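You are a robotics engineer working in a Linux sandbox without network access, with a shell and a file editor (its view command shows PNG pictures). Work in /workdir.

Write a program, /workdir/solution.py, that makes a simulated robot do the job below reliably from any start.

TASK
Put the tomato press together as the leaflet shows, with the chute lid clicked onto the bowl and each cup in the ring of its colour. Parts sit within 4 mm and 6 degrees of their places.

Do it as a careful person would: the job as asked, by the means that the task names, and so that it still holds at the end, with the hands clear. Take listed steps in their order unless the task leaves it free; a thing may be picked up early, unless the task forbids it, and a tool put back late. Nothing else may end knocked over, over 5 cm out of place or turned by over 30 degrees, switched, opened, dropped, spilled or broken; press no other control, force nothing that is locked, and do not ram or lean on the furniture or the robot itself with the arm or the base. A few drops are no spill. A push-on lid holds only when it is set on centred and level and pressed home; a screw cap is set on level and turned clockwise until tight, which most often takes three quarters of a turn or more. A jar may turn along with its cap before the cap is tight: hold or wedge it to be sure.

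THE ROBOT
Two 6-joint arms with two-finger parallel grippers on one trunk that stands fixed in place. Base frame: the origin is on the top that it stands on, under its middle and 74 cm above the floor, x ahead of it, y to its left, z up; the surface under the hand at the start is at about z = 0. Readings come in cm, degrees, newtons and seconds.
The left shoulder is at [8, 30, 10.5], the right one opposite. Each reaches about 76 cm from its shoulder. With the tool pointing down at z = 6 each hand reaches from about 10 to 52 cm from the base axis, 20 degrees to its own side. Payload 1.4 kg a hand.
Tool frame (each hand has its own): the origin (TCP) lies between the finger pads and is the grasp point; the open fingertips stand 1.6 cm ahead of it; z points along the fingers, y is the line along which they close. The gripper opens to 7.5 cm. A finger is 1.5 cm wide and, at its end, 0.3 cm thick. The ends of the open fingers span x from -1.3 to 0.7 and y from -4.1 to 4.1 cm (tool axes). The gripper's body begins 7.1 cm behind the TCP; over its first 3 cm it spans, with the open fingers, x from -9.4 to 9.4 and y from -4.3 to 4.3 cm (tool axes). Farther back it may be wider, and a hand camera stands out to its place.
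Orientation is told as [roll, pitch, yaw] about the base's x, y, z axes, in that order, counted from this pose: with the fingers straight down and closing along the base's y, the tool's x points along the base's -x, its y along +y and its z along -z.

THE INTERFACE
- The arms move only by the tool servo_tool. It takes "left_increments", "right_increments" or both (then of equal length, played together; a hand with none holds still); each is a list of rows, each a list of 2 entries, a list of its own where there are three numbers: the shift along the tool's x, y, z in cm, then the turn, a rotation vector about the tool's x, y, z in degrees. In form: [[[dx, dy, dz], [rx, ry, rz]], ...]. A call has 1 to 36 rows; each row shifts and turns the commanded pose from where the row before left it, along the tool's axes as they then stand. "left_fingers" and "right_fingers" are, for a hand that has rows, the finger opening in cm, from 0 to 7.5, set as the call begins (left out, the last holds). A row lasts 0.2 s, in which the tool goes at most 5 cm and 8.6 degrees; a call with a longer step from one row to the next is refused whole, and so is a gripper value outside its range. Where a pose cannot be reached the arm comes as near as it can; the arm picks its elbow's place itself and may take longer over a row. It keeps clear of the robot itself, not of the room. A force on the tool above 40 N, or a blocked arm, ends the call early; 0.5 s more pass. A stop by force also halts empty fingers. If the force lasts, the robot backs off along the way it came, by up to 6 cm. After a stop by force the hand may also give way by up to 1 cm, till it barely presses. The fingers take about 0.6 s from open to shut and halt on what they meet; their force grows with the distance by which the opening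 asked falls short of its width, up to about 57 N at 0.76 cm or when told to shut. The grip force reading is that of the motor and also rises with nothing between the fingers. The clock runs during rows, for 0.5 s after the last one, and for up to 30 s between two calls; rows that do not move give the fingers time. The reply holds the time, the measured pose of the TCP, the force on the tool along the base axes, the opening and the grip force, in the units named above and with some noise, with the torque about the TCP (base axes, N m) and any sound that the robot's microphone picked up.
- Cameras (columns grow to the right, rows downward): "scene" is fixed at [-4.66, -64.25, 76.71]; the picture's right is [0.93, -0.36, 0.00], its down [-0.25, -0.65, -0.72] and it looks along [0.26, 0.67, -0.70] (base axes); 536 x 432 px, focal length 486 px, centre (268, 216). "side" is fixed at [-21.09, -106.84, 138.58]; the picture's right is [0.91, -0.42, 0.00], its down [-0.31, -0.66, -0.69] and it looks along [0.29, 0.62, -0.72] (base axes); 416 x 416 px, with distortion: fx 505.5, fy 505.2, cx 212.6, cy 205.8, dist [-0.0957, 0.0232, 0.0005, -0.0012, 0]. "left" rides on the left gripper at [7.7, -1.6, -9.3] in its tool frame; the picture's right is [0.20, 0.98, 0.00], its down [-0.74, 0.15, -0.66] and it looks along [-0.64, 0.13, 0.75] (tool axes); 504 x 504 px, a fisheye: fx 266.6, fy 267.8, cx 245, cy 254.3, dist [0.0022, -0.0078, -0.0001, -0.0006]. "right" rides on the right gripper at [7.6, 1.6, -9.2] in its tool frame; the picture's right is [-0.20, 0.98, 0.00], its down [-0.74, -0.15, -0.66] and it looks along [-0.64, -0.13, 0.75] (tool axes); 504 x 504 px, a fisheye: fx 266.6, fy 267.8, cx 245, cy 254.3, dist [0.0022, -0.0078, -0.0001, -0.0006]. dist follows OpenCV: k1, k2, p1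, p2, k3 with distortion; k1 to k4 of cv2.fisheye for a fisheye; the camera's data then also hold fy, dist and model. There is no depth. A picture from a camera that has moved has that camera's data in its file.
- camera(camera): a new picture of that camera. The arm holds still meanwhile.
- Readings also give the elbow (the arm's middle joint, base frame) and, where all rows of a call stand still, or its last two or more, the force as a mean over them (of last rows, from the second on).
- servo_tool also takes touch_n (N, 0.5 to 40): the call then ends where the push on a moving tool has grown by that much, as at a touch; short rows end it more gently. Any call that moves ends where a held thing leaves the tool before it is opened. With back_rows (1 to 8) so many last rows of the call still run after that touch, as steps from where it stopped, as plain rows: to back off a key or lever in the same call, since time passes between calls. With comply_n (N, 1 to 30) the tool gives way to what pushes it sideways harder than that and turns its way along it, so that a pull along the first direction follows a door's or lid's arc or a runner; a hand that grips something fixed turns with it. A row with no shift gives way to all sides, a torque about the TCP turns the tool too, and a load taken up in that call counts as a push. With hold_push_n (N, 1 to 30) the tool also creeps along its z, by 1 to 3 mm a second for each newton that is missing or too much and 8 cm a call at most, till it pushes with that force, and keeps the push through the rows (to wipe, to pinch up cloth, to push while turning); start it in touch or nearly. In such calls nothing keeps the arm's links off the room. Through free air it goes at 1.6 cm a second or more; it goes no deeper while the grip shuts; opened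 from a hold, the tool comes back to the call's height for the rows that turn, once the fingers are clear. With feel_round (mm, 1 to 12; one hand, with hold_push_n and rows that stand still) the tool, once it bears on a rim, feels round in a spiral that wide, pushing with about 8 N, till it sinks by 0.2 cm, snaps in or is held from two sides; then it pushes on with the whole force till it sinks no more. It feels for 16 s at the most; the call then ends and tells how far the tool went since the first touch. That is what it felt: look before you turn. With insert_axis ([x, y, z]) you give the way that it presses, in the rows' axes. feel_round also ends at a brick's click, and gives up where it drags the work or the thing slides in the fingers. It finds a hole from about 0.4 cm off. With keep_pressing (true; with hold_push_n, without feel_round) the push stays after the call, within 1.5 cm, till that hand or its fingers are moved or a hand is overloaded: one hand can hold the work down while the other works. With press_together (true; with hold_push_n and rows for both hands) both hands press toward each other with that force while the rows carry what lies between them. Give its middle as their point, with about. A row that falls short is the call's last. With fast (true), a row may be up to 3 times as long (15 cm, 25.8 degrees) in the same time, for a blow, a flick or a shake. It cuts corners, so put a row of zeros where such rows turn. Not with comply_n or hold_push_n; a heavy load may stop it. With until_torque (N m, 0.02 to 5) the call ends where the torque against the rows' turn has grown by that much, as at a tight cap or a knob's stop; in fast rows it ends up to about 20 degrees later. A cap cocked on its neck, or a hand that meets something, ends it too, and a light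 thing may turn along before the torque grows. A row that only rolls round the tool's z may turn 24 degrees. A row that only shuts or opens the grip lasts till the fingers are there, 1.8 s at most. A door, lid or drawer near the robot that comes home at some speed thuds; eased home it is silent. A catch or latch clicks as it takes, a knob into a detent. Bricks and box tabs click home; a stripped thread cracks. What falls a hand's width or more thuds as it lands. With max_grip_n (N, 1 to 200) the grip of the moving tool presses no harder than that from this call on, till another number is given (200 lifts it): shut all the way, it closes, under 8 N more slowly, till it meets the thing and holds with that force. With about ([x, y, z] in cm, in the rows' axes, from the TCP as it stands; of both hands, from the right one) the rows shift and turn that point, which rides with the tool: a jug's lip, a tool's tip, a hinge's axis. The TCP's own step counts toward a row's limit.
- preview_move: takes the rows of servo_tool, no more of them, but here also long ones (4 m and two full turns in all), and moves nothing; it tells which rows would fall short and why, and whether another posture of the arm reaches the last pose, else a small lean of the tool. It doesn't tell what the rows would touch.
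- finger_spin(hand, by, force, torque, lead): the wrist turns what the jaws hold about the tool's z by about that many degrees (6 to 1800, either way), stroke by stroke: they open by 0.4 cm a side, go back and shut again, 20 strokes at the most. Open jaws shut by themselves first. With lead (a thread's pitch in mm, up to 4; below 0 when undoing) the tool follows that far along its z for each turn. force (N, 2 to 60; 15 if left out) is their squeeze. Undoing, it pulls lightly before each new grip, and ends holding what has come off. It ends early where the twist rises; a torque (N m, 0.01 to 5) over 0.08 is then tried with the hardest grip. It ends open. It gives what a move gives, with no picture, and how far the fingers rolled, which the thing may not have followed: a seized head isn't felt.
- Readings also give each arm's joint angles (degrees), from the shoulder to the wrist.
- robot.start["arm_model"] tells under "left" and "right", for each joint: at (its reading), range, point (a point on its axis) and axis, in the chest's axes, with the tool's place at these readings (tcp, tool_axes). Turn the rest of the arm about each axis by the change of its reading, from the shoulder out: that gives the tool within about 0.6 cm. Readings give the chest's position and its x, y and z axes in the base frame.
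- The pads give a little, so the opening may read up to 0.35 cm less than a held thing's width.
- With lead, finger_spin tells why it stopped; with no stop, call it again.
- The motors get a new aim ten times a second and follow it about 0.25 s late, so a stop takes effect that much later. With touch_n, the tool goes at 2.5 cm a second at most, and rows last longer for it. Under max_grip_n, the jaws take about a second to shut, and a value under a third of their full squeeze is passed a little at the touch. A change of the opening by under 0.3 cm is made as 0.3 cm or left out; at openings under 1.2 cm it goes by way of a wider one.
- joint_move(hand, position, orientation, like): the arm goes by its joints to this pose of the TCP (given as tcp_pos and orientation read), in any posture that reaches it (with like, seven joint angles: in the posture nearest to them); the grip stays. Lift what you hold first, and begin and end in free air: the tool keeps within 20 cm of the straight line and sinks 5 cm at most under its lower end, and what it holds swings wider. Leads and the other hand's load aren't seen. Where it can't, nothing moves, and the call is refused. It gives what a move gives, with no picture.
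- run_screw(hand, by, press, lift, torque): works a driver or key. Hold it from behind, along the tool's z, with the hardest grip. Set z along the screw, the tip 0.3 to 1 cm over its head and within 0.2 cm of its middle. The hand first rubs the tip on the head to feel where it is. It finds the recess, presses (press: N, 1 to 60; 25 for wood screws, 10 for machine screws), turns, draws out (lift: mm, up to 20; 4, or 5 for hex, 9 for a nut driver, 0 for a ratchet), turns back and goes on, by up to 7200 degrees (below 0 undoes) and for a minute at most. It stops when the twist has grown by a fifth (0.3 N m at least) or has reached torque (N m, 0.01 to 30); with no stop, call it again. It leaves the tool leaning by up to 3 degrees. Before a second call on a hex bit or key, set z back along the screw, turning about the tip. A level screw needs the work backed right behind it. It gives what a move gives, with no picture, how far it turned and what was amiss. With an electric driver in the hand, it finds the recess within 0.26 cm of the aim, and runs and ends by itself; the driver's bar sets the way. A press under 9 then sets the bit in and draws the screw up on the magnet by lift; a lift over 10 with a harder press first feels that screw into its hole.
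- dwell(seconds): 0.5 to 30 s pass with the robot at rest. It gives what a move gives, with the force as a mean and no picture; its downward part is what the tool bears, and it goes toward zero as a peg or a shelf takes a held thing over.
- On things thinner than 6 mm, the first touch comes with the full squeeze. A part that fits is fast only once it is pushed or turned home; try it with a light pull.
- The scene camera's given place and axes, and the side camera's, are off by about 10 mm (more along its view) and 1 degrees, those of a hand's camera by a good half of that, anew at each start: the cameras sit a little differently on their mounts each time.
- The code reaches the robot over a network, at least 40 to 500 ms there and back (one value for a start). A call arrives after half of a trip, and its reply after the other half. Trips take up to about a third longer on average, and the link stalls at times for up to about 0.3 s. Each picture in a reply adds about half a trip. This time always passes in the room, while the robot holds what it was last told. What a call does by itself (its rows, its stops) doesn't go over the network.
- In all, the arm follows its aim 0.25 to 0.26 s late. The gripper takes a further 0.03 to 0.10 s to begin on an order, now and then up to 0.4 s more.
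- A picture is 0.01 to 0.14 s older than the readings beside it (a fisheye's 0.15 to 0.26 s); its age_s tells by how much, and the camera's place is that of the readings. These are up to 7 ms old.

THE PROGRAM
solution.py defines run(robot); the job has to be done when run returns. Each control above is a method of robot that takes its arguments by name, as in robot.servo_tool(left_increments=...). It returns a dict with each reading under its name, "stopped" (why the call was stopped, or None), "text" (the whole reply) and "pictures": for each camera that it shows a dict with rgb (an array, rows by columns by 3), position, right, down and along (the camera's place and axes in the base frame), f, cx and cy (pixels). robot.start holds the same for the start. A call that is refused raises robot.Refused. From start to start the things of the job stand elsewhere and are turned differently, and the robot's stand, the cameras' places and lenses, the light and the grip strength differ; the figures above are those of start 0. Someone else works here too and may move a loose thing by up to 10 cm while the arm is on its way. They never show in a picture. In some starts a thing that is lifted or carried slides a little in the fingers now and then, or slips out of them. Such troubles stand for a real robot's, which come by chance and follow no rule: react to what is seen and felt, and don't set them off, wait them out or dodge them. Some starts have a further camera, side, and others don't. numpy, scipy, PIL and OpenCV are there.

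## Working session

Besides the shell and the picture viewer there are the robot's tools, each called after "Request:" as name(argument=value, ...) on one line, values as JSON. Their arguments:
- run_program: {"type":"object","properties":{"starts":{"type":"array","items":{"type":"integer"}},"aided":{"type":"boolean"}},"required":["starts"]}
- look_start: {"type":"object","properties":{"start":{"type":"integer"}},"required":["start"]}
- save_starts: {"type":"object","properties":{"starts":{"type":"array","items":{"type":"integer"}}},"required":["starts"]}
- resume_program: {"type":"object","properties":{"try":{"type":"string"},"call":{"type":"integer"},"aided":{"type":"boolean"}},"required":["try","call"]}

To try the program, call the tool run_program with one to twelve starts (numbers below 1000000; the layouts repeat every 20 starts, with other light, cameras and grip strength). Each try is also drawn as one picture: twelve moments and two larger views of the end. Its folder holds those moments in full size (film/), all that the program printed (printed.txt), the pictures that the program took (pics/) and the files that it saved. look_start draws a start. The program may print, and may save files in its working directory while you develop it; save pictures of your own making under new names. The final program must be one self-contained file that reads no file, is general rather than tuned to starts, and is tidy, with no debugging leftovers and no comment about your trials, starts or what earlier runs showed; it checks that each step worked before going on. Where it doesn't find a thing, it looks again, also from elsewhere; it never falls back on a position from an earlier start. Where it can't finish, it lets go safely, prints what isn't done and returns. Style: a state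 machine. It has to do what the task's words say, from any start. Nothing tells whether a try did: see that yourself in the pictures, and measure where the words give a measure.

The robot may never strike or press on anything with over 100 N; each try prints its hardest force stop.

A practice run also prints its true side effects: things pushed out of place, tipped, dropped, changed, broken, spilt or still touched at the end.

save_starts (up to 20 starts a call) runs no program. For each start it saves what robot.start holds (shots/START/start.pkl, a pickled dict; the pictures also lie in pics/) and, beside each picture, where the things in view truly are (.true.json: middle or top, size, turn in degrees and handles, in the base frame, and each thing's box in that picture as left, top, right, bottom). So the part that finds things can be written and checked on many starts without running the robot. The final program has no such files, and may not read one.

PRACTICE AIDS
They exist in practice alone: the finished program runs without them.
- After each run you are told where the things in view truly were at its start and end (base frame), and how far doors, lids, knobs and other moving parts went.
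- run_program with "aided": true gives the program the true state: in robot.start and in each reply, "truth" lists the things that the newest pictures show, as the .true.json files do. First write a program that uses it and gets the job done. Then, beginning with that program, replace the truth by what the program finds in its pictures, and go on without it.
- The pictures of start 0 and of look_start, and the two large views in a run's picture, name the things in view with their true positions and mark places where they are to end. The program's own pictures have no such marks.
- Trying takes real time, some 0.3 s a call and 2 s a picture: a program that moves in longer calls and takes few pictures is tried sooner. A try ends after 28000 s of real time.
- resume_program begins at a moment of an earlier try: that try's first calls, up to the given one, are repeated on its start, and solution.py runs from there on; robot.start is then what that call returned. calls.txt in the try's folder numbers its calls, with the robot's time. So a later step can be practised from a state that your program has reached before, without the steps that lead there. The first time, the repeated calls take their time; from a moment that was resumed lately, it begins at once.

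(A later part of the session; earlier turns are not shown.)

```bash
cd /workdir; wc -l src/*.py; cat src/i_plan.py
```

```text
    97 src/a_geom.py
   258 src/b_shapes.py
   206 src/c_vision.py
    84 src/d_parts.py
    99 src/e_kin.py
   181 src/f_belief.py
   277 src/g_scene.py
   147 src/h_arm.py
   302 src/i_plan.py
   508 src/j_job.py
  2159 total
# ---------------------------------------------------------------- grips and ways

TURNS = np.arange(0, 360, 10)
DROPS = np.array([0, 0.3, 0.5, 0.7, 0.9, 1.1])
UNEASY = np.array([110, np.inf, np.inf, np.inf, 70, 130])
STAND_OFF, HOVER, FAR, LEAST_ROOM = 3.5, 2.0, 4.0, 0.15


@dataclasses.dataclass
class Hold:
    """A way to hold a part."""

    lip: tuple          # radius and height of the edge that the fingers pass; at radius 0 they take it across
    depth: float        # how far they pass it
    width: float        # of what they hold
    gape: float         # how much wider than that they are opened
    tilts: tuple        # of the tool from the upright
    lean: float = 0     # of the wall that they hold
    shut: float = 0     # the opening asked for to hold it
    slant: bool = False  # the fingers come and go along their own length, and not along the wall

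    def stance(self, part):
        """The pose for which the part is gripped: its own, but a soft ring is taken as if it lay level."""
        if not self.shut:
            return part.world
        middle = shift(*part.middle)
        M = part.world @ middle
        return pose(turn_onto(M[:3, 2], UP) @ M[:3, :3], M[:3, 3]) @ inv(middle)

    def grip(self, turn, side, tilt):
        """The tool's pose in the part's axes, and the way in which it comes off the part."""
        wall = rot_z(turn) @ rot_x(-side * self.lean)
        R = wall @ rot_y(-tilt) @ TOOL_DOWN
        tips = rot_z(turn) @ [0, side * self.lip[0], self.lip[1]]
        beyond = self.depth / 2 * math.tan(math.radians(tilt - 20)) if tilt < 55 else 1.2
        tips += wall @ [max(beyond, -1.2), 0, -self.depth]
        away = -R[:, 2] / max(math.cos(math.radians(tilt)), 0.7) if self.slant else wall[:, 2]
        return pose(R, tips - R @ [-0.13, 0, 1.6]), away

    def for_setting_aside(self):
        """The same hold at all the tilts that may help to set a part down elsewhere, or to stand it up."""
        tilts = range(-15, 46, 15) if self.shut or self.lip[0] else range(-45, 121, 15)
        return dataclasses.replace(self, tilts=tilts, slant=not self.shut)


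@dataclasses.dataclass(eq=False)
class Step:
    """A step of the leaflet."""

    part: str
    host: str           # what it sits on
    seat: np.ndarray    # its pose in the host's axes
    entry: float        # the height over the seat at which the narrow fit begins
    weight: float
    holds: list
    spares: tuple = ()  # further holds, good only for setting it aside
    period: int = 10    # it fits its seat at every so many degrees of turn
    play: float = 0     # how far it can turn either way in that fit
    clicks: bool = False
    aside: bool = False  # it is only set down on the table, to be taken anew

    def set_aside(self, base, place, period=10):
        """The step that sets the same part down at a pose on the table."""
        holds = [hold.for_setting_aside() for hold in self.holds] + list(self.spares)
        return Step(self.part, "base", inv(base.world) @ place, 0.5, self.weight, holds, period=period, aside=True)


def edgewise(radius, height):
    """The hold on a wide rim for which the tool lies nearly in the rim's plane."""
    return Hold((radius, height), 0.6, 0.7, 2.4, (55, 65, 72), slant=True)


def leaflet_steps(red_side):
    """The steps in their order; red_side is the side of the base (1 or -1) on which the red ring lies."""
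    tilts = (10, 20, 30, 40, 50)
    cups = [Step(name, "base", shift(side * RING[0], RING[1], 0.45), 0.85, 0.5,
                 [Hold((3.26, 7.0), 1.6, 0.35, 2.0, (0, 10, 20, 30, 40), lean=3)],
                 spares=[Hold((0, 7.0), 3.0, 6.5, 1.0, range(45, 121, 15), slant=True)])
            for name, side in (("red cup", red_side), ("green cup", -red_side))]
    return cups + [
        Step("bowl", "base", shift(0, 0, 9.9), 1.8, 1.6, [Hold((5.33, 6.2), 2.0, 0.4, 2.0, tilts)],
             spares=[edgewise(5.33, 6.2)], period=360, play=1.8),
        Step("seal", "base", shift(0, 0, 10.4), 1.3, 0.1,
             [Hold((0, 1.15), 0.87, 4.44, 1.1, (11, 14, 18, 22), shut=4.0)],
             spares=[Hold((1.83, 1.15), 0.75, 0.7, 1.2, range(-15, 46, 15))]),
        Step("cage", "bowl", shift(0, 0, 0.5), 5.7, 0.6, [Hold((4.78, 6.38), 1.0, 0.4, 1.8, tilts)],
             spares=[edgewise(4.78, 6.38)], period=60),
        Step("sieve", "bowl", shift(0, 0, 0.5), 1.2, 0.9, [Hold((4.22, 7.6), 1.2, 0.45, 1.8, tilts)],
             spares=[edgewise(4.22, 7.6)]),
        Step("auger", "base", shift(0, 0, 11.75), 2.6, 0.9, [Hold((0, 7.4), 1.9, 1.52, 2.0, tilts)],
             spares=[Hold((0, 4.6), 2.4, 5.6, 1.8, range(60, 136, 15), slant=True)], period=60, play=10),
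        Step("lid", "bowl", shift(0, 0, 5.4), 0.9, 1.0, [Hold((0, 8.5), 2.8, 4.86, 2.2, tilts + (60,))], clicks=True),
        Step("funnel", "lid", shift(0, 0, 7.2), 1.3, 0.5,
             [Hold((5.18, 3.6), 1.8, 0.25, 1.7, (-20, 0, 20, 40), lean=48)]),
        Step("pusher", "lid", shift(0, 0, 4.25), 4.6, 1.0, [Hold((0, 7.9), 2.2, 2.56, 2.0, (30, 40, 50, 60))],
             spares=[Hold((0, 4.3), 1.9, 3.84, 2.0, range(60, 136, 15), slant=True)])]


def tucked(swing):
    """A posture that is high and near the shoulder, with the camera on the table."""
    return np.array([swing, -27, 100, 85, 90, 0], float)


def facing(arm, thing):
    """Tucked postures: the first is swung toward a thing, the others ever farther outward."""
    swing = np.clip(-arm.side * heading((thing.world - arm.root)[:2, 3]), -80, 60)
    return [tucked(outward) for outward in np.arange(swing, -81, -12)]


def raised(M, by):
    return shift(0, 0, by) @ M


class Room:
    """What an arm has to keep clear of."""

    def __init__(self, scene, arm, other, other_posture):
        self.scene, self.arm = scene, arm
        self.solids = [(MAST, np.eye(4))] + [([s for s in t.solids if s.drawn or t.name not in TRAYS], t.world)
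                                             for t in scene.known() if t.holder is not arm]
        self.load = [np.pad(apply(t.pose, t.points[::len(t.points) // 150 + 1]), ((0, 0), (0, 1)))
                     for t in scene.known() if t.holder is arm]
        hand = placed(other.true_tool(other_posture), gripper_balls(other.side, WIDE_OPEN))
        feet = [apply(t.world, t.points)[:, 2].min() for t in scene.known() if t.small]
        self.floor = min(feet + [0.3]) - LEAST_ROOM
        self.other = np.r_[self.links(other, other_posture), hand[hand[:, 3] > 0], hand[::7]] + [0, 0, 0, 4]

    @staticmethod
    def links(arm, q):
        frames = link_frames(arm.side, q)
        return np.concatenate([placed(frames[k], balls) for k, balls in LINK_BALLS.items()], -2)

    def gaps(self, q, width, loaded=True):
        """For each posture, the room left to the table, to the other arm, to each thing and to itself, up to FAR."""
        hand = np.vstack([gripper_balls(self.arm.side, width), *(self.load if loaded else [])])
        links, hand, bulky = self.links(self.arm, q), placed(self.arm.true_tool(q), hand), hand[:, 3] > 0
        body, upper_arm = hand[:, bulky, None], links[:, None, :len(LINK_BALLS[1])]
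        to_itself = (norm((body - upper_arm)[..., :3], axis=-1) - (body + upper_arm)[..., 3]).min((1, 2)) + 0.3
        balls = np.concatenate([hand, links], 1)
        centres, radii = balls[..., :3].reshape(-1, 3), balls[..., 3].ravel()
        near = norm(centres - self.other[:, :3].mean(0), axis=1) < 40
        to_arm = np.full(len(centres), np.inf)
        to_arm[near] = (cdist(centres[near], self.other[:, :3]) - self.other[:, 3]).min(1)
        to_things = [distance_to(solids, M, centres, FAR + radii) for solids, M in self.solids]
        gaps = [centres[:, 2] - self.floor, to_arm] + to_things
        gaps = (np.array(gaps) - radii).reshape(len(gaps), len(q), -1).min(2)
        return np.minimum(np.c_[gaps.T, to_itself], FAR)

    def strain(self, tools, width, least=LEAST_ROOM):
        """For rows of tool poses, the cost of each pose: it grows near the joints' limits and near things.

        It is infinite for the whole row where one of its poses is out of reach."""
        q = self.arm.posture_for(tools)
        reached = norm((self.arm.true_tool(q) - tools)[..., :3, 3], axis=-1) < 0.1
        slack = np.where(reached, leeway(q), -1)
        cost = 4 * np.exp(-np.maximum(slack, 0) / 5) + (((q - [0, 0, 0, 0, 90, 0]) / UNEASY) ** 2).sum(-1)
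        fine = slack.min(1) > 1
        cost[~fine] = np.inf
        if fine.any():
            gaps = self.gaps(q[fine].reshape(-1, 6), width, loaded=False).reshape(fine.sum(), q.shape[1], -1)
            cost[fine] += np.where(gaps.min(2) > least, 5 * np.exp(-gaps / 0.7).sum(2), np.inf)
        return cost

    def detours(self, q, backs=(0, 7)):
        """Postures over this one, and between it and the tucked one."""
        tool, out = forward(self.arm.side, q), [tucked(q[0]), (q + tucked(q[0])) / 2]
        across = rot_z(-self.arm.side * q[0])[:, 1]
        for rise, back in itertools.product((2.5, 5, 8, 12, 17), backs):
            for pitch in (0, 10, 20, 30, 40):
                place = tool[:3, 3] + rise * UP - back * np.cross(across, UP)
                higher = pose(rot(-pitch * across) @ tool[:3, :3], place)
                if leeway(inverse(self.arm.side, higher)) > 1:
                    out.append(inverse(self.arm.side, higher))
                    break
        return out

    def route(self, goal, width, margin):
        """The postures that lead the arm clear of everything to goal, or None."""
        side, nodes = self.arm.side, [self.arm.q] + self.detours(self.arm.q)
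        first = len(nodes)
        nodes += self.detours(goal) + [goal]
        ends = np.array([nodes[0], goal])
        end_gaps, end_places = self.gaps(ends, width), forward(side, ends)[:, :3, 3]

        @functools.cache
        def length(i, j):
            return way_length(side, nodes[i], nodes[j])

        @functools.cache
        def clear(i, j):
            q = np.linspace(nodes[i], nodes[j], int(length(i, j) / 1.5) + 2)
            away = cdist(forward(side, q)[:, :3, 3], end_places)[..., None]
            needed = np.minimum(end_gaps - 0.3 * np.abs(end_gaps) - 0.15 + 0.06 * margin * away, margin).min(1)
            return all((self.gaps(q[some], width) > needed[some]).all() for some in (np.s_[1::4], np.s_[:]))

        last = len(nodes) - 1
        ways = [(0, last)] + [(0, k, last) for k in range(1, last)]
        ways += [(0, i, j, last) for i in range(1, first) for j in range(first, last)]
        for way in sorted(ways, key=lambda w: sum(length(*leg) + 4 for leg in zip(w, w[1:]))):
            if all(clear(*leg) for leg in sorted(zip(way, way[1:]), key=lambda leg: length(*leg))):
                return [nodes[k] for k in way[1:]]
        return None


@dataclasses.dataclass
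class Plan:
    arm: Arm
    hold: Hold
    grip: np.ndarray    # the tool's pose in the part's axes
    away: np.ndarray    # the way off the part, in its axes
    turn: float         # of the part on its seat
    drop: float         # the height over the seat at which it is let go
    cost: float

    def before(self, part, distance):
        """The tool's pose when its fingers are that far off the part."""
        return self.hold.stance(part) @ shift(*self.away * (self.hold.depth + distance)) @ self.grip

    def on(self, part):
        """The tool's pose when it holds the part."""
        return self.hold.stance(part) @ self.grip


def seat_of(scene, step):
    return scene.things[step.host].world @ step.seat


def hover_height(scene, step):
    """How high over its seat a part is clear of all that stands round the seat."""
    part, seat = scene.things[step.part], seat_of(scene, step)[:3, 3]
    points = np.concatenate([apply(t.world, t.points) for t in scene.known() if t is not part])
    under = norm((points - seat)[:, :2], axis=1) < part.foot + 0.3
    return max(points[under, 2].max(initial=0) - seat[2] + 0.3, step.entry) + HOVER


def put_costs(room, step, hold, grips, least=LEAST_ROOM):
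    """For tool poses in the seat's axes: what it costs to set the part down so, and from what height it drops."""
    heights = np.r_[DROPS, np.linspace(DROPS[-1], hover_height(room.scene, step), 4)[1:]]
    lifts = np.array([shift(0, 0, h) for h in heights])
    strain = room.strain(lifts @ seat_of(room.scene, step) @ grips[:, None], hold.width + 0.6, least)
    costs = np.maximum.accumulate(strain[:, ::-1], axis=1)[:, ::-1][:, :len(DROPS)] + 2.5 * DROPS
    return costs.min(1), DROPS[costs.argmin(1)]


def best_plan(room, step, shunned=(), near=None):
    """The grip with which this arm can best take the part where it stands, and set it on its seat.

    Grips like the shunned ones cost more, and so do those far from the tool's pose near."""
    part, best = room.scene.things[step.part], None
    fits = (TURNS - TURNS[:, None]) % step.period == 0
    for hold in step.holds:
        for tilt, side in itertools.product(hold.tilts, (-1, 1) if hold.lip[0] else (1,)):
            grips, aways = (np.array(v) for v in zip(*(hold.grip(turn, side, tilt) for turn in TURNS)))
            backs = np.array([[shift(*away * d) for d in (0, hold.depth, hold.depth + STAND_OFF)] for away in aways])
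            tools = hold.stance(part) @ backs @ grips[:, None]
            take = room.strain(tools, hold.width + hold.gape).max(1) + abs(tilt - 25) / 40
            for earlier in shunned:
                take += 3 * np.exp(-norm((grips - earlier)[:, :3, :3], axis=(1, 2)) / 0.5)
            if near is not None:
                take += np.minimum(norm((tools[:, -1] - near) * [4, 4, 4, 0.5], axis=(1, 2)), 2.5)
            if take.min() >= (best.cost if best else np.inf):
                continue
            put, drops = put_costs(room, step, hold, grips)
            costs = np.where(fits, take[:, None] + put, np.inf)
            i, j = np.unravel_index(costs.argmin(), costs.shape)
            if costs[i, j] < (best.cost if best else np.inf):
                best = Plan(room.arm, hold, grips[i], aways[i], TURNS[j] - TURNS[i], drops[j], costs[i, j])
    return best


def plan_as_held(room, step, plan):
    """The plan again, for the way in which the part truly sits in the fingers; None if it can't be set down so."""
    turns = (plan.turn + TURNS)[TURNS % step.period == 0]
    grips = spin(2, turns) @ inv(room.scene.things[step.part].pose)
    put, drops = put_costs(room, step, plan.hold, grips, least=-0.1)
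    put += np.minimum(np.abs(wrap(turns - plan.turn)) / 20, 1.5)
    k = put.argmin()
    return dataclasses.replace(plan, turn=turns[k], drop=drops[k]) if np.isfinite(put[k]) else None


def free_places(scene, part, count):
    """Level, roomy places among the things, and at a handy distance from a shoulder, for a part to stand on."""
    things = [t for t in scene.known() if t is not part]
    bounds = ConvexHull(np.concatenate([apply(t.world, t.points)[:, :2] for t in things])).equations
    places = TABLE[::37]
    places = places[(places @ bounds[:, :2].T + bounds[:, 2]).max(1) < -part.foot]
    places = np.c_[places, np.zeros(len(places))]
    for tray in (t for t in things if t.name in TRAYS):
        places[np.abs(apply(inv(tray.world), places))[:, :2].max(1) < tray.foot, 2] = part.stands_at
    R = rot_z(heading(scene.base.world[:, 0]))
    outline = part.points[::len(part.points) // 80 + 1] @ R.T
    points = (places[:, None] + outline).reshape(-1, 3)
    rooms = [distance_to([s for s in t.solids if s.drawn], t.world, points, 3).reshape(len(places), -1).min(1)
             + 1.5 * (t.name in TRAYS) for t in things]
    rooms = np.min(rooms, axis=0)
    to_shoulders = cdist(places[:, :2], [(6, 30), (6, -30)])
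    worth = rooms - np.abs(to_shoulders - 36).min(1) / 6 - np.maximum(to_shoulders.max(1) - 55, 0) / 15
    chosen = []
    for k in np.argsort(-worth):
        if rooms[k] > 2 and len(chosen) < count and all(norm(places[k] - p) > 8 for p in chosen):
            chosen.append(places[k])
    return [pose(R, p) for p in chosen]
```

```bash
cd /workdir; sed -n 1,420p src/j_job.py
```

```text
# ---------------------------------------------------------------- the job, as a state machine

LOOKOUTS = [(name, tucked(swing)) for name, swing in
            (("left", 15), ("right", 15), ("left", 60), ("right", 60), ("right", -35), ("left", -35))]
LOOKOUTS += [(name, np.array([swing, -2.0, 80, 84, 90, 0])) for name in SIDES for swing in (-20, 15, 50)]
IN_HAND = sigmas(0.15, 0.15, 0.15, 2, 2, 2)
TURNED = sigmas(0, 0, 0, 0, 0, 15)
SET_DOWN = sigmas(0.15, 0.15, 0.3, 1.5, 1.5, 2)
JOSTLED = sigmas(0.04, 0.04, 0.01, 0.1, 0.1, 0.3)
MOVED_AT_MOST, NEAR, ALL_ROUND = 14, 28, 60
LIGHT_PUSH = 3
CLICK_PUSHES = (12, 17, 22, 27, 32)
FEELING = [(radius, 0) for radius in (0.1, 0.2, 0.3, 0.4)]
FEELING += [(0.15, sign * turn) for turn in (0.7, 1.4, 2.1, 2.8) for sign in (1, -1)]
TRIES_A_GRIP, PATIENCE = 4, 14


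class Job:
    """Each state is a method that returns the next one."""

    def __init__(self, robot):
        self.robot, belief = robot, Belief()
        self.scene = Scene(belief)
        self.arms = {name: Arm(robot, name, belief) for name in SIDES}
        self.arm, self.view, self.plan = self.arms["right"], None, None
        self.todo, self.done, self.undone = [], [], []
        self.lookouts, self.shunned, self.setbacks = list(LOOKOUTS), [], 0

    def run(self, state):
        while state is not None:
            try:
                state = state()
            except Stopped as why:
                state = self.setback(f"the arm was stopped: {why}", self.recover)

    # What the states share

    @property
    def step(self):
        return self.todo[0]

    @property
    def part(self):
        return self.scene.things[self.step.part]

    @property
    def hold(self):
        return self.plan.hold

    @property
    def holding(self):
        return bool(self.todo) and self.part.holder is self.arm

    def setback(self, what, state):
        """Goes on with that state, unless this step has gone wrong too often."""
        print(f"{self.step.part}: {what}" if self.todo else what)
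        self.setbacks += 1
        if self.setbacks > PATIENCE + 4:
            return self.report
        return self.give_up if self.setbacks == PATIENCE else state

    def other(self, arm):
        return next(other for other in self.arms.values() if other is not arm)

    def parked(self, arm):
        """The arm waits swung outward, and the more so where the things show that the table goes on."""
        edge = max(apply(t.world, t.points)[:, 1].dot(arm.side).max() for t in self.scene.known())
        return tucked(-80 if edge > 51 else -35)

    def room(self, arm):
        """What the arm has to keep clear of once the other one is parked."""
        return Room(self.scene, arm, self.other(arm), self.parked(self.other(arm)))

    def take_arm(self, arm):
        """Parks the other arm, and works on with this one."""
        self.arm = self.other(arm)
        if np.abs(self.arm.q - self.parked(self.arm)).max() > 3:
            self.go(self.parked(self.arm))
        self.arm = arm

    def way_to(self, posture, width):
        other = self.other(self.arm)
        room = Room(self.scene, self.arm, other, other.q)
        return room.route(posture, width, 2.0) or room.route(posture, width, 1.0)

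    def go(self, posture, opening=None):
        way = self.way_to(posture, max(self.arm.width, opening or 0))
        if way is None:
            raise Stopped("there is no clear way")
        self.arm.travel(way, fingers=opening)

    def lift(self):
        """Raises the hand a little, or from the seat until the part in it is clear of all round the seat."""
        nested = self.holding and norm(self.off_seat(self.step)[:2, 3]) < 2
        rise = max(hover_height(self.scene, self.step) - self.height(), 2) if nested else 2
        self.arm.glide(raised(self.arm.world, rise), free=not nested)

    def look(self, watched=None, reach=NEAR):
        """Takes a picture and follows the things near the hand in it; tells whether the watched one is there."""
        scene, arm = self.scene, self.arm
        self.view, missed = arm.look(), []
        seen = None if watched is None else scene.follow(arm, self.view, watched, unsure=True)
        for thing in scene.known():
            near = norm((thing.world - arm.world)[:3, 3]) < reach and (thing.name not in TRAYS or reach > NEAR)
            if near and thing is not watched and scene.follow(arm, self.view, thing) is False:
                missed.append(thing)
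        for thing in missed:
            if thing.astray and scene.follow(arm, self.view, thing, unsure=True):
                continue
            if thing.holder is None and thing.name not in TRAYS:
                scene.find(arm, self.view, thing, MOVED_AT_MOST)
        return seen

    def look_from(self, postures, watched=None, reach=ALL_ROUND):
        """Looks from the first of these postures that is well clear of everything and has a clear way to it."""
        arm = self.arm
        roomy = self.room(arm).gaps(np.array(postures), arm.width).min(1) > 2
        ways = (self.way_to(posture, arm.width) for posture in itertools.compress(postures, roomy))
        if way := next(filter(None, ways), None):
            arm.travel(way)
        return self.look(watched, reach)

    def look_better(self, thing):
        """Looks at a thing from that posture close by which shows most of it."""
        arm, here, shown = self.arm, self.arm.q, []
        postures = np.array(self.room(arm).detours(here, (-6, -3, 0, 5)))
        for arm.q in postures:
            M, blockers = inv(arm.camera) @ thing.world, self.scene.blockers(arm, thing)
            shown.append(Outline(self.view, thing.solids, M, blockers).weight.sum())
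        arm.q = here
        return self.look_from(postures[np.argsort(shown)[::-1]], thing, NEAR)

    def search(self, thing):
        """Looks for a thing in the last picture, from above, and from the lookouts; tells whether it was found."""
        scene, known = self.scene, thing.pose is not None
        if known and scene.find(self.arm, self.view, thing, MOVED_AT_MOST, fallen=True):
            return True
        lookouts = [(self.arm.name, facing(self.arm, thing))] if known else []
        lookouts += [(name, [posture]) for name, posture in LOOKOUTS if name == self.arm.name]
        lookouts += [(name, [posture]) for name, posture in LOOKOUTS if name != self.arm.name and not self.holding]
        for name, postures in lookouts:
            self.take_arm(self.arms[name])
            seen = self.look_from(postures, thing if known else None)
            if scene.find(self.arm, self.view, thing, fallen=True) or seen:
                return True
        return False

    def cheapest(self, step, start=None):
        """The best plan of either arm that has a way to the part, as it stands or if it stood at start."""
        part, stands = self.part, (self.part.pose, self.part.holder)
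        if start is not None:
            part.pose, part.holder = start, None
        plans = filter(None, (best_plan(self.room(arm), step, self.shunned) for arm in self.arms.values()))
        best = next((plan for plan in sorted(plans, key=lambda plan: plan.cost) if self.room(plan.arm).route(
            plan.arm.posture_for(plan.before(part, STAND_OFF)), plan.hold.width + plan.hold.gape, 1.0)), None)
        part.pose, part.holder = stands
        return best

    def cheapest_of(self, steps, start=None):
        """The best plan, and its step, for any of some steps that are given with what they cost later on."""
        ways = [(cost + plan.cost, (plan, step)) for cost, step in steps if (plan := self.cheapest(step, start))]
        return min(ways, key=lambda way: way[0], default=(0, None))[1]

    def stopovers(self, places, tilt, turns):
        """Steps that leave the part at these places, tilted away from a shoulder or so many degrees off that way."""
        poses = [(cost, shift(*place[:3, 3]), heading((place - arm.root)[:2, 3]) + turn)
                 for cost, place in places for turn in turns for arm in self.arms.values()]
        return [(cost, self.step.set_aside(self.scene.base, at @ self.part.resting(rot_z(turn) @ rot_y(tilt))))
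                for cost, at, turn in poses]

    def over_seat(self, height, x=0.0, y=0.0, turn=0.0):
        """The tool's pose that holds the part as it is to sit, at this height over its seat."""
        seat = seat_of(self.scene, self.step) @ spin(2, self.plan.turn + turn)
        return shift(x, y, height) @ seat @ inv(self.part.pose)

    def off_seat(self, step):
        """The pose of a step's part in the axes of its seat."""
        return inv(seat_of(self.scene, step)) @ self.scene.things[step.part].world

    def height(self):
        return self.part.world[2, 3] - seat_of(self.scene, self.step)[2, 3]

    def misfit(self, step):
        """How far a step's part is off its seat, as a share of what is allowed."""
        off = self.off_seat(step)
        turn = abs(wrap(heading(off[:, 0]) * 360 / step.period)) * step.period / 360
        return max(norm(off[:2, 3]) / 0.4, abs(off[2, 3]) / 0.45, tilt_of(off) / 5, turn / 5.5)

    def clicked(self):
        return "snap" in self.arm.heard or "click" in self.arm.heard

    def disturbed(self):
        """The finished steps whose parts have been moved off their seats since."""
        parts = [self.scene.things[step.part] for step in self.done]
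        return [step for step, part in zip(self.done, parts)
                if part.pose is None or self.scene.loose(part) and self.misfit(step) > 2]

    def still_there(self):
        """Takes a picture of the part where it stands, and finds its turn anew; tells whether it is there."""
        if self.part.features:
            self.scene.doubt(self.part, TURNED)
        return self.look(self.part)

    def still_held(self):
        """Takes a picture; tells whether it and the fingers' opening show the part in the hand.

        A soft ring is oval in the fingers, unless something in it holds them apart."""
        arm, part, hold = self.arm, self.part, self.hold
        part.solids = part.shape
        if arm.width < hold.shut + 0.1 and hold.shut:
            part.squash(part.pose[1, :3])
        seen = self.look(part)
        if hold.shut:
            seen = seen is not False or self.scene.colour_shows(arm, self.view, part, inv(arm.mount) @ part.pose)
            return seen and norm((part.pose @ self.plan.grip)[:3, 3]) < 1.2
        return 0.3 * hold.width < arm.width < hold.width + 0.8

    def missing(self, what):
        """Goes on to seek the part."""
        self.part.holder, self.part.pose, self.part.astray = None, self.part.world, True
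        return self.setback(what, self.seek)

    # The states

    def rise(self):
        """Both hands rise from the table."""
        for arm in self.arms.values():
            self.scene.fit_fingers(arm, View(self.robot.start["pictures"][arm.name]))
            tool, across = forward(arm.side, arm.q), rot_z(-arm.side * arm.q[0])[:, 1]
            lifted = pose(rot(-15 * across) @ tool[:3, :3], tool[:3, 3] + 7 * UP)
            arm.travel([inverse(arm.side, lifted), tucked(arm.q[0])])
            arm.align_aim(tucked(15))
        return self.survey

    def survey(self):
        """Looks over the table from one lookout after another, until every thing is found."""
        scene, trays_too = self.scene, len(LOOKOUTS) - len(self.lookouts) < 4
        missing = [thing for thing in scene.things.values() if thing.pose is None]
        if not self.lookouts or not any(trays_too or thing.name not in TRAYS for thing in missing):
            return self.begin
        name, posture = self.lookouts.pop(0)
        self.arm = self.arms[name]
        if self.other(self.arm).q[0] > 30 or self.other(self.arm).q[1] > -20:
            self.other(self.arm).travel([tucked(15)])
        self.arm.travel([posture])
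        self.view = self.arm.look()
        scene.fit_fingers(self.arm, self.view)
        for thing in scene.known():
            scene.follow(self.arm, self.view, thing)
        for thing in missing:
            scene.find(self.arm, self.view, thing)
        return self.survey

    def begin(self):
        """Lays the steps out for the base as it was found."""
        self.todo, self.lookouts = leaflet_steps(math.copysign(1, self.scene.red_side)), None
        if self.scene.base.pose is None:
            print("The base of the press was not found.")
            return self.report
        return self.choose

    def choose(self):
        """Picks the next step, and the arm and the grip for it."""
        again = self.disturbed()
        self.done = [step for step in self.done if step not in again]
        self.todo = again + [step for step in self.todo if not step.aside]
        if self.todo and self.part.pose is None:
            self.part.astray = True
        if self.scene.astray():
            return self.seek
        if not self.todo:
            return self.finish
        self.plan = self.cheapest(self.step)
        return self.reach if self.plan else self.setback("no grip takes it from where it is to its seat", self.relay)

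    def seek(self):
        """Seeks the things that aren't where they were thought to be; with a part in the hand, only the base."""
        base = self.scene.base
        for thing in [base] if self.holding else self.scene.astray():
            if thing.astray and not self.search(thing):
                print(f"The {thing.name} was not found.")
                thing.astray = False
                if thing is not base:
                    thing.pose = thing.holder = None
                if thing is base or self.todo and thing is self.part:
                    return self.give_up
        return self.carry if self.holding else self.choose

    def relay(self):
        """Finds a pose on the table by way of which the part can get to its seat.

        A part that has fallen over may have to be let go leaning, or first be laid down another way round."""
        step, part, base = self.step, self.part, self.scene.base
        upright = tilt_of(part.world) < 35 or not part.lying_tilts()
        onward = [(plan.cost, place) for place in free_places(self.scene, part, 5)
                  if (plan := self.cheapest(step, place))]
        stands = [(cost, step.set_aside(base, place, step.period if upright else 10)) for cost, place in onward]
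        way = self.cheapest_of(stands)
        if not way and not upright:
            leans = self.stopovers(onward[:3], part.safe_lean(), [0])
            lying = min(part.lying_tilts(), key=lambda tilt: abs(tilt - tilt_of(part.world)))
            way = self.cheapest_of(leans)
            for _, lay in self.stopovers(onward[:3], lying, [0, 50, -50, 100, -100]):
                if not way and (plan := self.cheapest(lay)) and self.cheapest_of(leans[:2], seat_of(self.scene, lay)):
                    way = plan, lay
        if not way:
            return self.give_up
        self.plan, aside = way
        self.todo.insert(0, aside)
        return self.reach

    def reach(self):
        """Goes to the part, and sees from close by whether the grip still suits it."""
        arm, part = self.plan.arm, self.part
        self.take_arm(arm)
        self.go(arm.posture_for(self.plan.before(part, STAND_OFF)), self.hold.width + self.hold.gape)
        seen = self.still_there()
        if seen is None:
            seen = self.look_better(part)
        if not seen:
            return self.missing("it isn't where it was")
        step = dataclasses.replace(self.step, holds=[self.hold])
        self.plan = best_plan(self.room(arm), step, self.shunned, arm.world)
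        if self.plan is None:
            return self.setback("this hand can't take it as it stands", self.choose)
        way = gap(arm.world, self.plan.before(part, STAND_OFF))
        if norm(way[:3]) > 2.5 or norm(way[3:]) > 15:
            self.go(arm.posture_for(self.plan.before(part, STAND_OFF)))
        return self.grasp

    def grasp(self):
        """Lowers the fingers over the part, shuts them and lifts it."""
        step, arm, part, plan, hold = self.step, self.arm, self.part, self.plan, self.hold
        arm.glide(plan.before(part, 1.2), speed=1)
        if self.still_there() is False:
            return self.missing("it isn't where it was")
        arm.settle(plan.before(part, 0.6), np.zeros(3), 0.15, tries=4)
        arm.glide(plan.on(part), free=False)
        if norm((arm.world - plan.on(part))[:3, 3]) > 0.9:
            arm.glide(plan.before(part, STAND_OFF), free=False)
            self.shunned.append(plan.grip)
            return self.setback("the fingers met it", self.reach)
        arm.settle(plan.on(part), np.zeros(3), 0.12, tries=2)
        arm.set_fingers(hold.shut)
        self.scene.put(part, arm, part.world, IN_HAND)
        arm.weight, arm.weight_at = step.weight, apply(part.pose, part.middle)
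        self.lift()
        arm.heard = ""
        return self.carry if self.still_held() else self.lost

    def carry(self):
        """Takes the part to over its seat."""
        plan, planned = plan_as_held(self.room(self.arm), self.step, self.plan), self.part.pose
        if plan is None:
            return self.setback("as it is held, it can't be set on its seat", self.set_down)
        self.plan, seat = plan, seat_of(self.scene, self.step)
        self.go(self.arm.posture_for(self.over_seat(hover_height(self.scene, self.step))))
        if not self.still_held():
            return self.lost
        if self.scene.base.astray or norm((seat_of(self.scene, self.step) - seat)[:3, 3]) > 3:
            return self.setback("the base has been moved", self.seek)
        slid = gap(planned, self.part.pose)
        if norm(slid[:3]) > 0.8 or norm(slid[3:]) > 8:
            return self.setback("it slid in the fingers", self.carry)
        return self.enter

    def enter(self):
        """Brings the part to just over its narrow fit, looks once more, and centres it."""
        step, arm, foot = self.step, self.arm, self.part.pose[:3, 3]
        if self.height() > step.entry + 3.5:
            arm.settle(self.over_seat(hover_height(self.scene, step) - 1), foot, 0.3)
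        arm.glide(self.over_seat(step.entry + 0.8), speed=0.8)
        seat = seat_of(self.scene, step)
        if not self.still_held():
            return self.lost
        if self.scene.base.astray or norm((seat_of(self.scene, step) - seat)[:3, 3]) > 1.5:
            self.lift()
            return self.setback("the base has been moved", self.seek)
        arm.settle(self.over_seat(step.entry + 0.5), self.part.pose[:3, 3], 0.08)
        arm.heard = ""
        return self.lower

    def lower(self):
        """Lowers the part with a light push, first into its narrow fit and then down to its seat."""
        step, drop = self.step, self.plan.drop
        for goal in sorted({max(step.entry - 1.2, drop), drop}, reverse=True):
            for push in (0, LIGHT_PUSH):
                if self.height() > goal + (0.25 if push else 0.1):
                    self.arm.glide(self.over_seat(goal), speed=0.4, free=False, push=push)
            if self.height() > goal + 0.5:
                return self.feel
        return self.press if step.clicks else self.release

    def feel(self):
        """The part bears on a rim: under a light push it is led round and turned until it sinks."""
        height = self.height()
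        for radius, turn in FEELING:
            if turn and not self.step.play:
                break
            self.arm.glide(*(self.over_seat(height - 0.3, *rot_z(a)[:2, 0] * radius, turn * self.step.play)
                             for a in np.linspace(0, 360, 8)), free=False, push=LIGHT_PUSH)
            if self.height() < height - 0.3:
                self.scene.belief.turn(self.part, -(turn + 0.6 * np.sign(turn)) * self.step.play, 2)
                return self.lower
        return self.setback("it doesn't go onto its seat", self.recover)

    def press(self):
        """Pushes straight down, harder each time, until the part clicks."""
        arm, tool = self.arm, self.over_seat(0)
        for push in CLICK_PUSHES:
            if not self.clicked():
                arm.glide(tool, free=False, push=push)
        arm.glide(arm.world, free=False)
        return self.release if self.clicked() else self.setback("it didn't click", self.recover)

    def release(self):
        """Opens the fingers and draws them off the part."""
        step, arm, part, scene = self.step, self.arm, self.part, self.scene
        away, turn = part.world[:3, :3] @ self.plan.away, heading(self.off_seat(step)[:, 0])
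        rise = max(hover_height(scene, step) - self.height() - self.hold.depth - 3, 1)
```

```bash
cd /workdir; sed -n 420,510p src/j_job.py; cat src/h_arm.py
```

```text
        rise = max(hover_height(scene, step) - self.height() - self.hold.depth - 3, 1)
        arm.set_fingers(self.hold.width + 0.8)
        arm.weight = 0
        scene.put(part, None if step.aside else scene.base, seat_of(scene, step) @ pose(rot_z(turn)), SET_DOWN)
        if 4 < tilt_of(part.world) < 35 and step.aside:
            scene.put(part, None, part.stood_up(), STANDING)
        scene.doubt(scene.things[step.host], JOSTLED)
        off = shift(*away * (self.hold.depth + 0.5)) @ arm.world
        with contextlib.suppress(Stopped):
            arm.glide(off, raised(off, rise), speed=0.8, free=False)
        return self.check

    def check(self):
        """Sees whether the part sits on its seat."""
        if not (self.look(self.part) or self.look_better(self.part)):
            return self.missing("it isn't to be seen on its seat")
        if not self.step.aside:
            if not (self.clicked() if self.step.clicks else self.misfit(self.step) < 1):
                self.shunned.append(self.plan.grip)
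                return self.setback("it doesn't sit right", self.choose)
            self.done.append(self.step)
            self.setbacks = 0
        self.todo.pop(0)
        self.shunned = []
        return self.choose

    def lost(self):
        """The part is not in the fingers: it has fallen onto its seat, or onto the table."""
        part, arm = self.part, self.arm
        if norm(self.off_seat(self.step)[:2, 3]) < 1.5:
            return self.setback("it left the fingers over its seat", self.release)
        self.scene.put(part, None, part.stood_up(), STANDING)
        arm.weight = 0
        arm.set_fingers(self.hold.width + self.hold.gape)
        self.look()
        return self.missing("it isn't in the fingers")

    def set_down(self):
        """Finds a free place on which the part can be set down, upright or else as it is held."""
        part, places = self.part, free_places(self.scene, self.part, 8)
        if self.step.aside and len(self.todo) > 1:
            self.todo.pop(0)
        for place in places + [shift(*place[:3, 3]) @ part.resting(part.world[:3, :3]) for place in places]:
            aside = self.step.set_aside(self.scene.base, place)
            if plan_as_held(self.room(self.arm), aside, self.plan):
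                self.todo.insert(0, aside)
                return self.carry
        return self.report

    def recover(self):
        """The hand rises, looks, and takes the step up again; what keeps going wrong is tried with another grip."""
        with contextlib.suppress(Stopped):
            self.lift()
        if self.lookouts is not None:
            return self.survey
        if not self.holding:
            self.look()
            self.shunned += [self.plan.grip] if self.plan else []
            return self.choose
        if not self.still_held():
            return self.lost
        if self.setbacks % TRIES_A_GRIP:
            return self.carry
        self.shunned.append(self.plan.grip)
        return self.set_down

    def give_up(self):
        """Leaves the rest undone; a part that is held is set down first."""
        state = self.set_down() if self.holding else self.finish
        kept = 1 if state == self.carry else 0
        self.todo, self.undone = self.todo[:kept], self.undone + self.todo[kept:]
        return state

    def finish(self):
        """Both hands go clear, and a last look shows whether all is still in its place."""
        self.take_arm(self.arm)
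        self.look_from(facing(self.arm, self.scene.base))
        if not self.undone and (self.scene.astray() or self.disturbed()):
            return self.setback("Something has been moved.", self.choose)
        return self.report

    def report(self):
        left = [step.part for step in self.undone + self.todo if not step.aside]
        print("Not put in place: " + ", ".join(left) + "." if left else "The press is put together.")


def run(robot):
    job = Job(robot)
    job.run(job.rise)
# ---------------------------------------------------------------- moving an arm

ROWS_A_CALL = 36
WIDE_OPEN = 7.5
HELD_BACK = 4  # degrees that no joint falls short by in free air
STIFFNESS = np.array([140.0, 140, 140, 20, 20, 20])  # N cm a degree
# Degrees by which each joint lags: always, by friction, by the hand's weight, by the friction under that weight.
LAG = np.array([[0, 0.36, 0, 0], [0, 0.1, -0.1, 0.85], [0, 0.3, -0.1, 0.5],
                [0.1, 0.66, -1.5, 0.75], [0, 0.58, -1.5, 0.75], [0, 0.52, 0, 0]])


class Stopped(Exception):
    """A move that should have gone through free air did not."""


def camera_pose(picture):
    u, _, vt = np.linalg.svd(np.array([picture[k] for k in ("right", "down", "along")]).T)
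    return pose(u @ vt, picture["position"])


class Arm(ArmModel):
    """An arm whose soft joints are led by as much as their friction and their load hold them back."""

    def __init__(self, robot, name, belief):
        super().__init__(name, belief)
        self.robot = robot
        self.read(robot.start)
        self.aim = forward(self.side, self.q)
        self.drawn_mount = inv(self.aim) @ camera_pose(robot.start["pictures"][name])
        self.lag, self.lag_spread = LAG.copy(), np.tile(sigmas(0.4, 0.1, 0.2, 0.1), (6, 1, 1))
        self.weight, self.weight_at, self.heard = 0.0, np.zeros(3), ""

    def read(self, reply):
        roll, pitch, yaw = reply[self.name + "_orientation"]
        tool = pose(rot_z(yaw) @ rot_y(pitch) @ rot_x(roll) @ TOOL_DOWN, reply[self.name + "_tcp_pos"])
        self.q, self.width = inverse(self.side, tool), reply[self.name + "_gripper_width"]

    def look(self):
        picture = self.robot.camera(camera=self.name)["pictures"][self.name]
        self.q = inverse(self.side, camera_pose(picture) @ inv(self.drawn_mount))
        self.loosen()
        return View(picture)

    def command(self, tools, fingers=None):
        """Sends the aim through these poses, a row or more for each; tells why it stopped, if it did."""
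        rows = []
        for tool in tools:
            whole = gap(self.aim, tool)
            count = int(max(norm(whole[:3]) / 4.8, norm(whole[3:]) / 8.3)) + 1
            for left in range(count, 0, -1):
                step = gap(self.aim, blend(self.aim, tool, 1 / left)).round(6)
                rows.append([step[:3].tolist(), step[3:].tolist()])
                self.aim = nudge(self.aim, step)
        options = {} if fingers is None else {self.name + "_fingers": float(min(fingers, WIDE_OPEN))}
        for k in range(0, len(rows), ROWS_A_CALL):
            reply = self.robot.servo_tool(**{self.name + "_increments": rows[k:k + ROWS_A_CALL]}, **options)
            self.read(reply)
            self.heard += reply["text"].partition("heard:")[2].partition("\n")[0]
            if reply["stopped"] or "out of reach" in reply["text"]:
                self.aim = forward(self.side, self.q)
                self.doubt_lag(0.5)
                return reply["stopped"] or "out of reach"
        return None

    def doubt_lag(self, by):
        self.lag_spread[:, 0, 0] += by ** 2

    def follow(self, postures, free=True, push=0.0, fingers=None):
        """Takes the joints through these readings, a row each, while it pushes down with that force.

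        In free air it learns how they lag."""
        postures = np.array(postures)
        steps, senses = np.diff(np.vstack([self.q, postures]), axis=0), [np.zeros(6)]
        for step in steps:
            senses.append(np.clip(senses[-1] + step / 0.12, -1, 1))
        sense, pull = np.array(senses[1:]), weight_pull(self.side, postures) / 30
        causes = np.stack([np.ones_like(pull), sense, pull, sense * np.abs(pull)], -1)
        load = (push - self.weight) * weight_pull(self.side, postures, self.weight_at) / STIFFNESS
        aims = np.clip(postures + (causes * self.lag).sum(-1) + load, LOW - 1.5, HIGH + 1.5)
        stopped = self.command(forward(self.side, np.r_[aims, aims[-1:]]), fingers)
        if stopped:
            raise Stopped(stopped)
        if free:
            self.doubt_lag(0.05 + 0.004 * np.abs(steps.sum(0)).max())
            self.learn_lag(causes[-1], postures[-1] - self.q, 0.2 + 0.08 * np.abs(steps).max())

    def learn_lag(self, causes, short, noise):
        for k in np.flatnonzero(np.abs(causes[:, 1]) == 1):
            h, P = causes[k], self.lag_spread[k]
            gain = P @ h / (h @ P @ h + noise ** 2)
            self.lag[k] += gain * np.clip(short[k], -1, 1)
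            self.lag_spread[k] = P - np.outer(gain, h @ P)

    def travel(self, way, speed=3.0, fingers=None):
        """Goes by the joints through some postures, easing from one to the next."""
        postures, start = [], self.q
        for goal in way:
            s = np.linspace(0, 1, int(1.5 * way_length(self.side, start, goal) / speed) + 3)[1:, None]
            postures += list(start + (goal - start) * s * s * (3 - 2 * s))
            start = goal
        self.follow(postures, fingers=fingers)
        if np.abs(self.q - way[-1]).max() > 2.5:
            self.align_aim(way[-1])

    def align_aim(self, q):
        """Sets the aim anew, at a posture close by."""
        tool = forward(self.side, q)
        angles = Rotation.from_matrix(tool[:3, :3] @ TOOL_DOWN).as_euler("xyz", degrees=True)
        try:
            self.read(self.robot.joint_move(hand=self.name, position=tool[:3, 3].tolist(),
                                            orientation=angles.tolist(), like=np.insert(q, 2, 0).tolist()))
        except self.robot.Refused as refusal:
            raise Stopped(str(refusal)) from refusal
        self.aim, self.lag[:, 0] = tool, LAG[:, 0]
        self.doubt_lag(0.2)

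    def glide(self, *goals, speed=0.6, free=True, push=0.0):
        """Takes the tool along straight lines through poses that it is truly to have."""
        tools = [self.world]
        for goal in goals:
            start, way = tools[-1], gap(tools[-1], goal)
            count = int(max(norm(way[:3]), norm(way[3:]) / 3) / speed) + (2 if len(goals) == 1 else 1)
            tools += [blend(start, goal, k / count) for k in range(1, count + 1)]
        postures = self.posture_for(np.array(tools[1:]))
        self.follow(postures, free, push)
        if free and np.abs(self.q - postures[-1]).max() > HELD_BACK:
            raise Stopped("something is in its way")

    def settle(self, goal, point, within, tries=8):
        """Glides to a pose, and again until a point that rides with the tool is about that close to its place."""
        for k in range(tries):
            off = apply(self.world, point) - apply(goal, point)
            if norm(off * [1, 1, 0.3]) < within * 1.08 ** k and norm(gap(self.world, goal)[3:]) < 1.2:
                return
            self.glide(goal)

    def set_fingers(self, opening):
        if self.command([self.aim], opening):
            self.command([self.aim], opening)
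        self.doubt_lag(0.2)


def way_length(side, a, b):
    """About how far the hand goes between two postures, with its turn counted in."""
    tools = forward(side, np.linspace(a, b, 4))
    return max(norm(np.diff(tools[:, :3, 3], axis=0), axis=1).sum(),
               norm(rotvec(inv(tools[0]) @ tools[-1])) / 1.7, np.abs(a - b).max() / 2)
```

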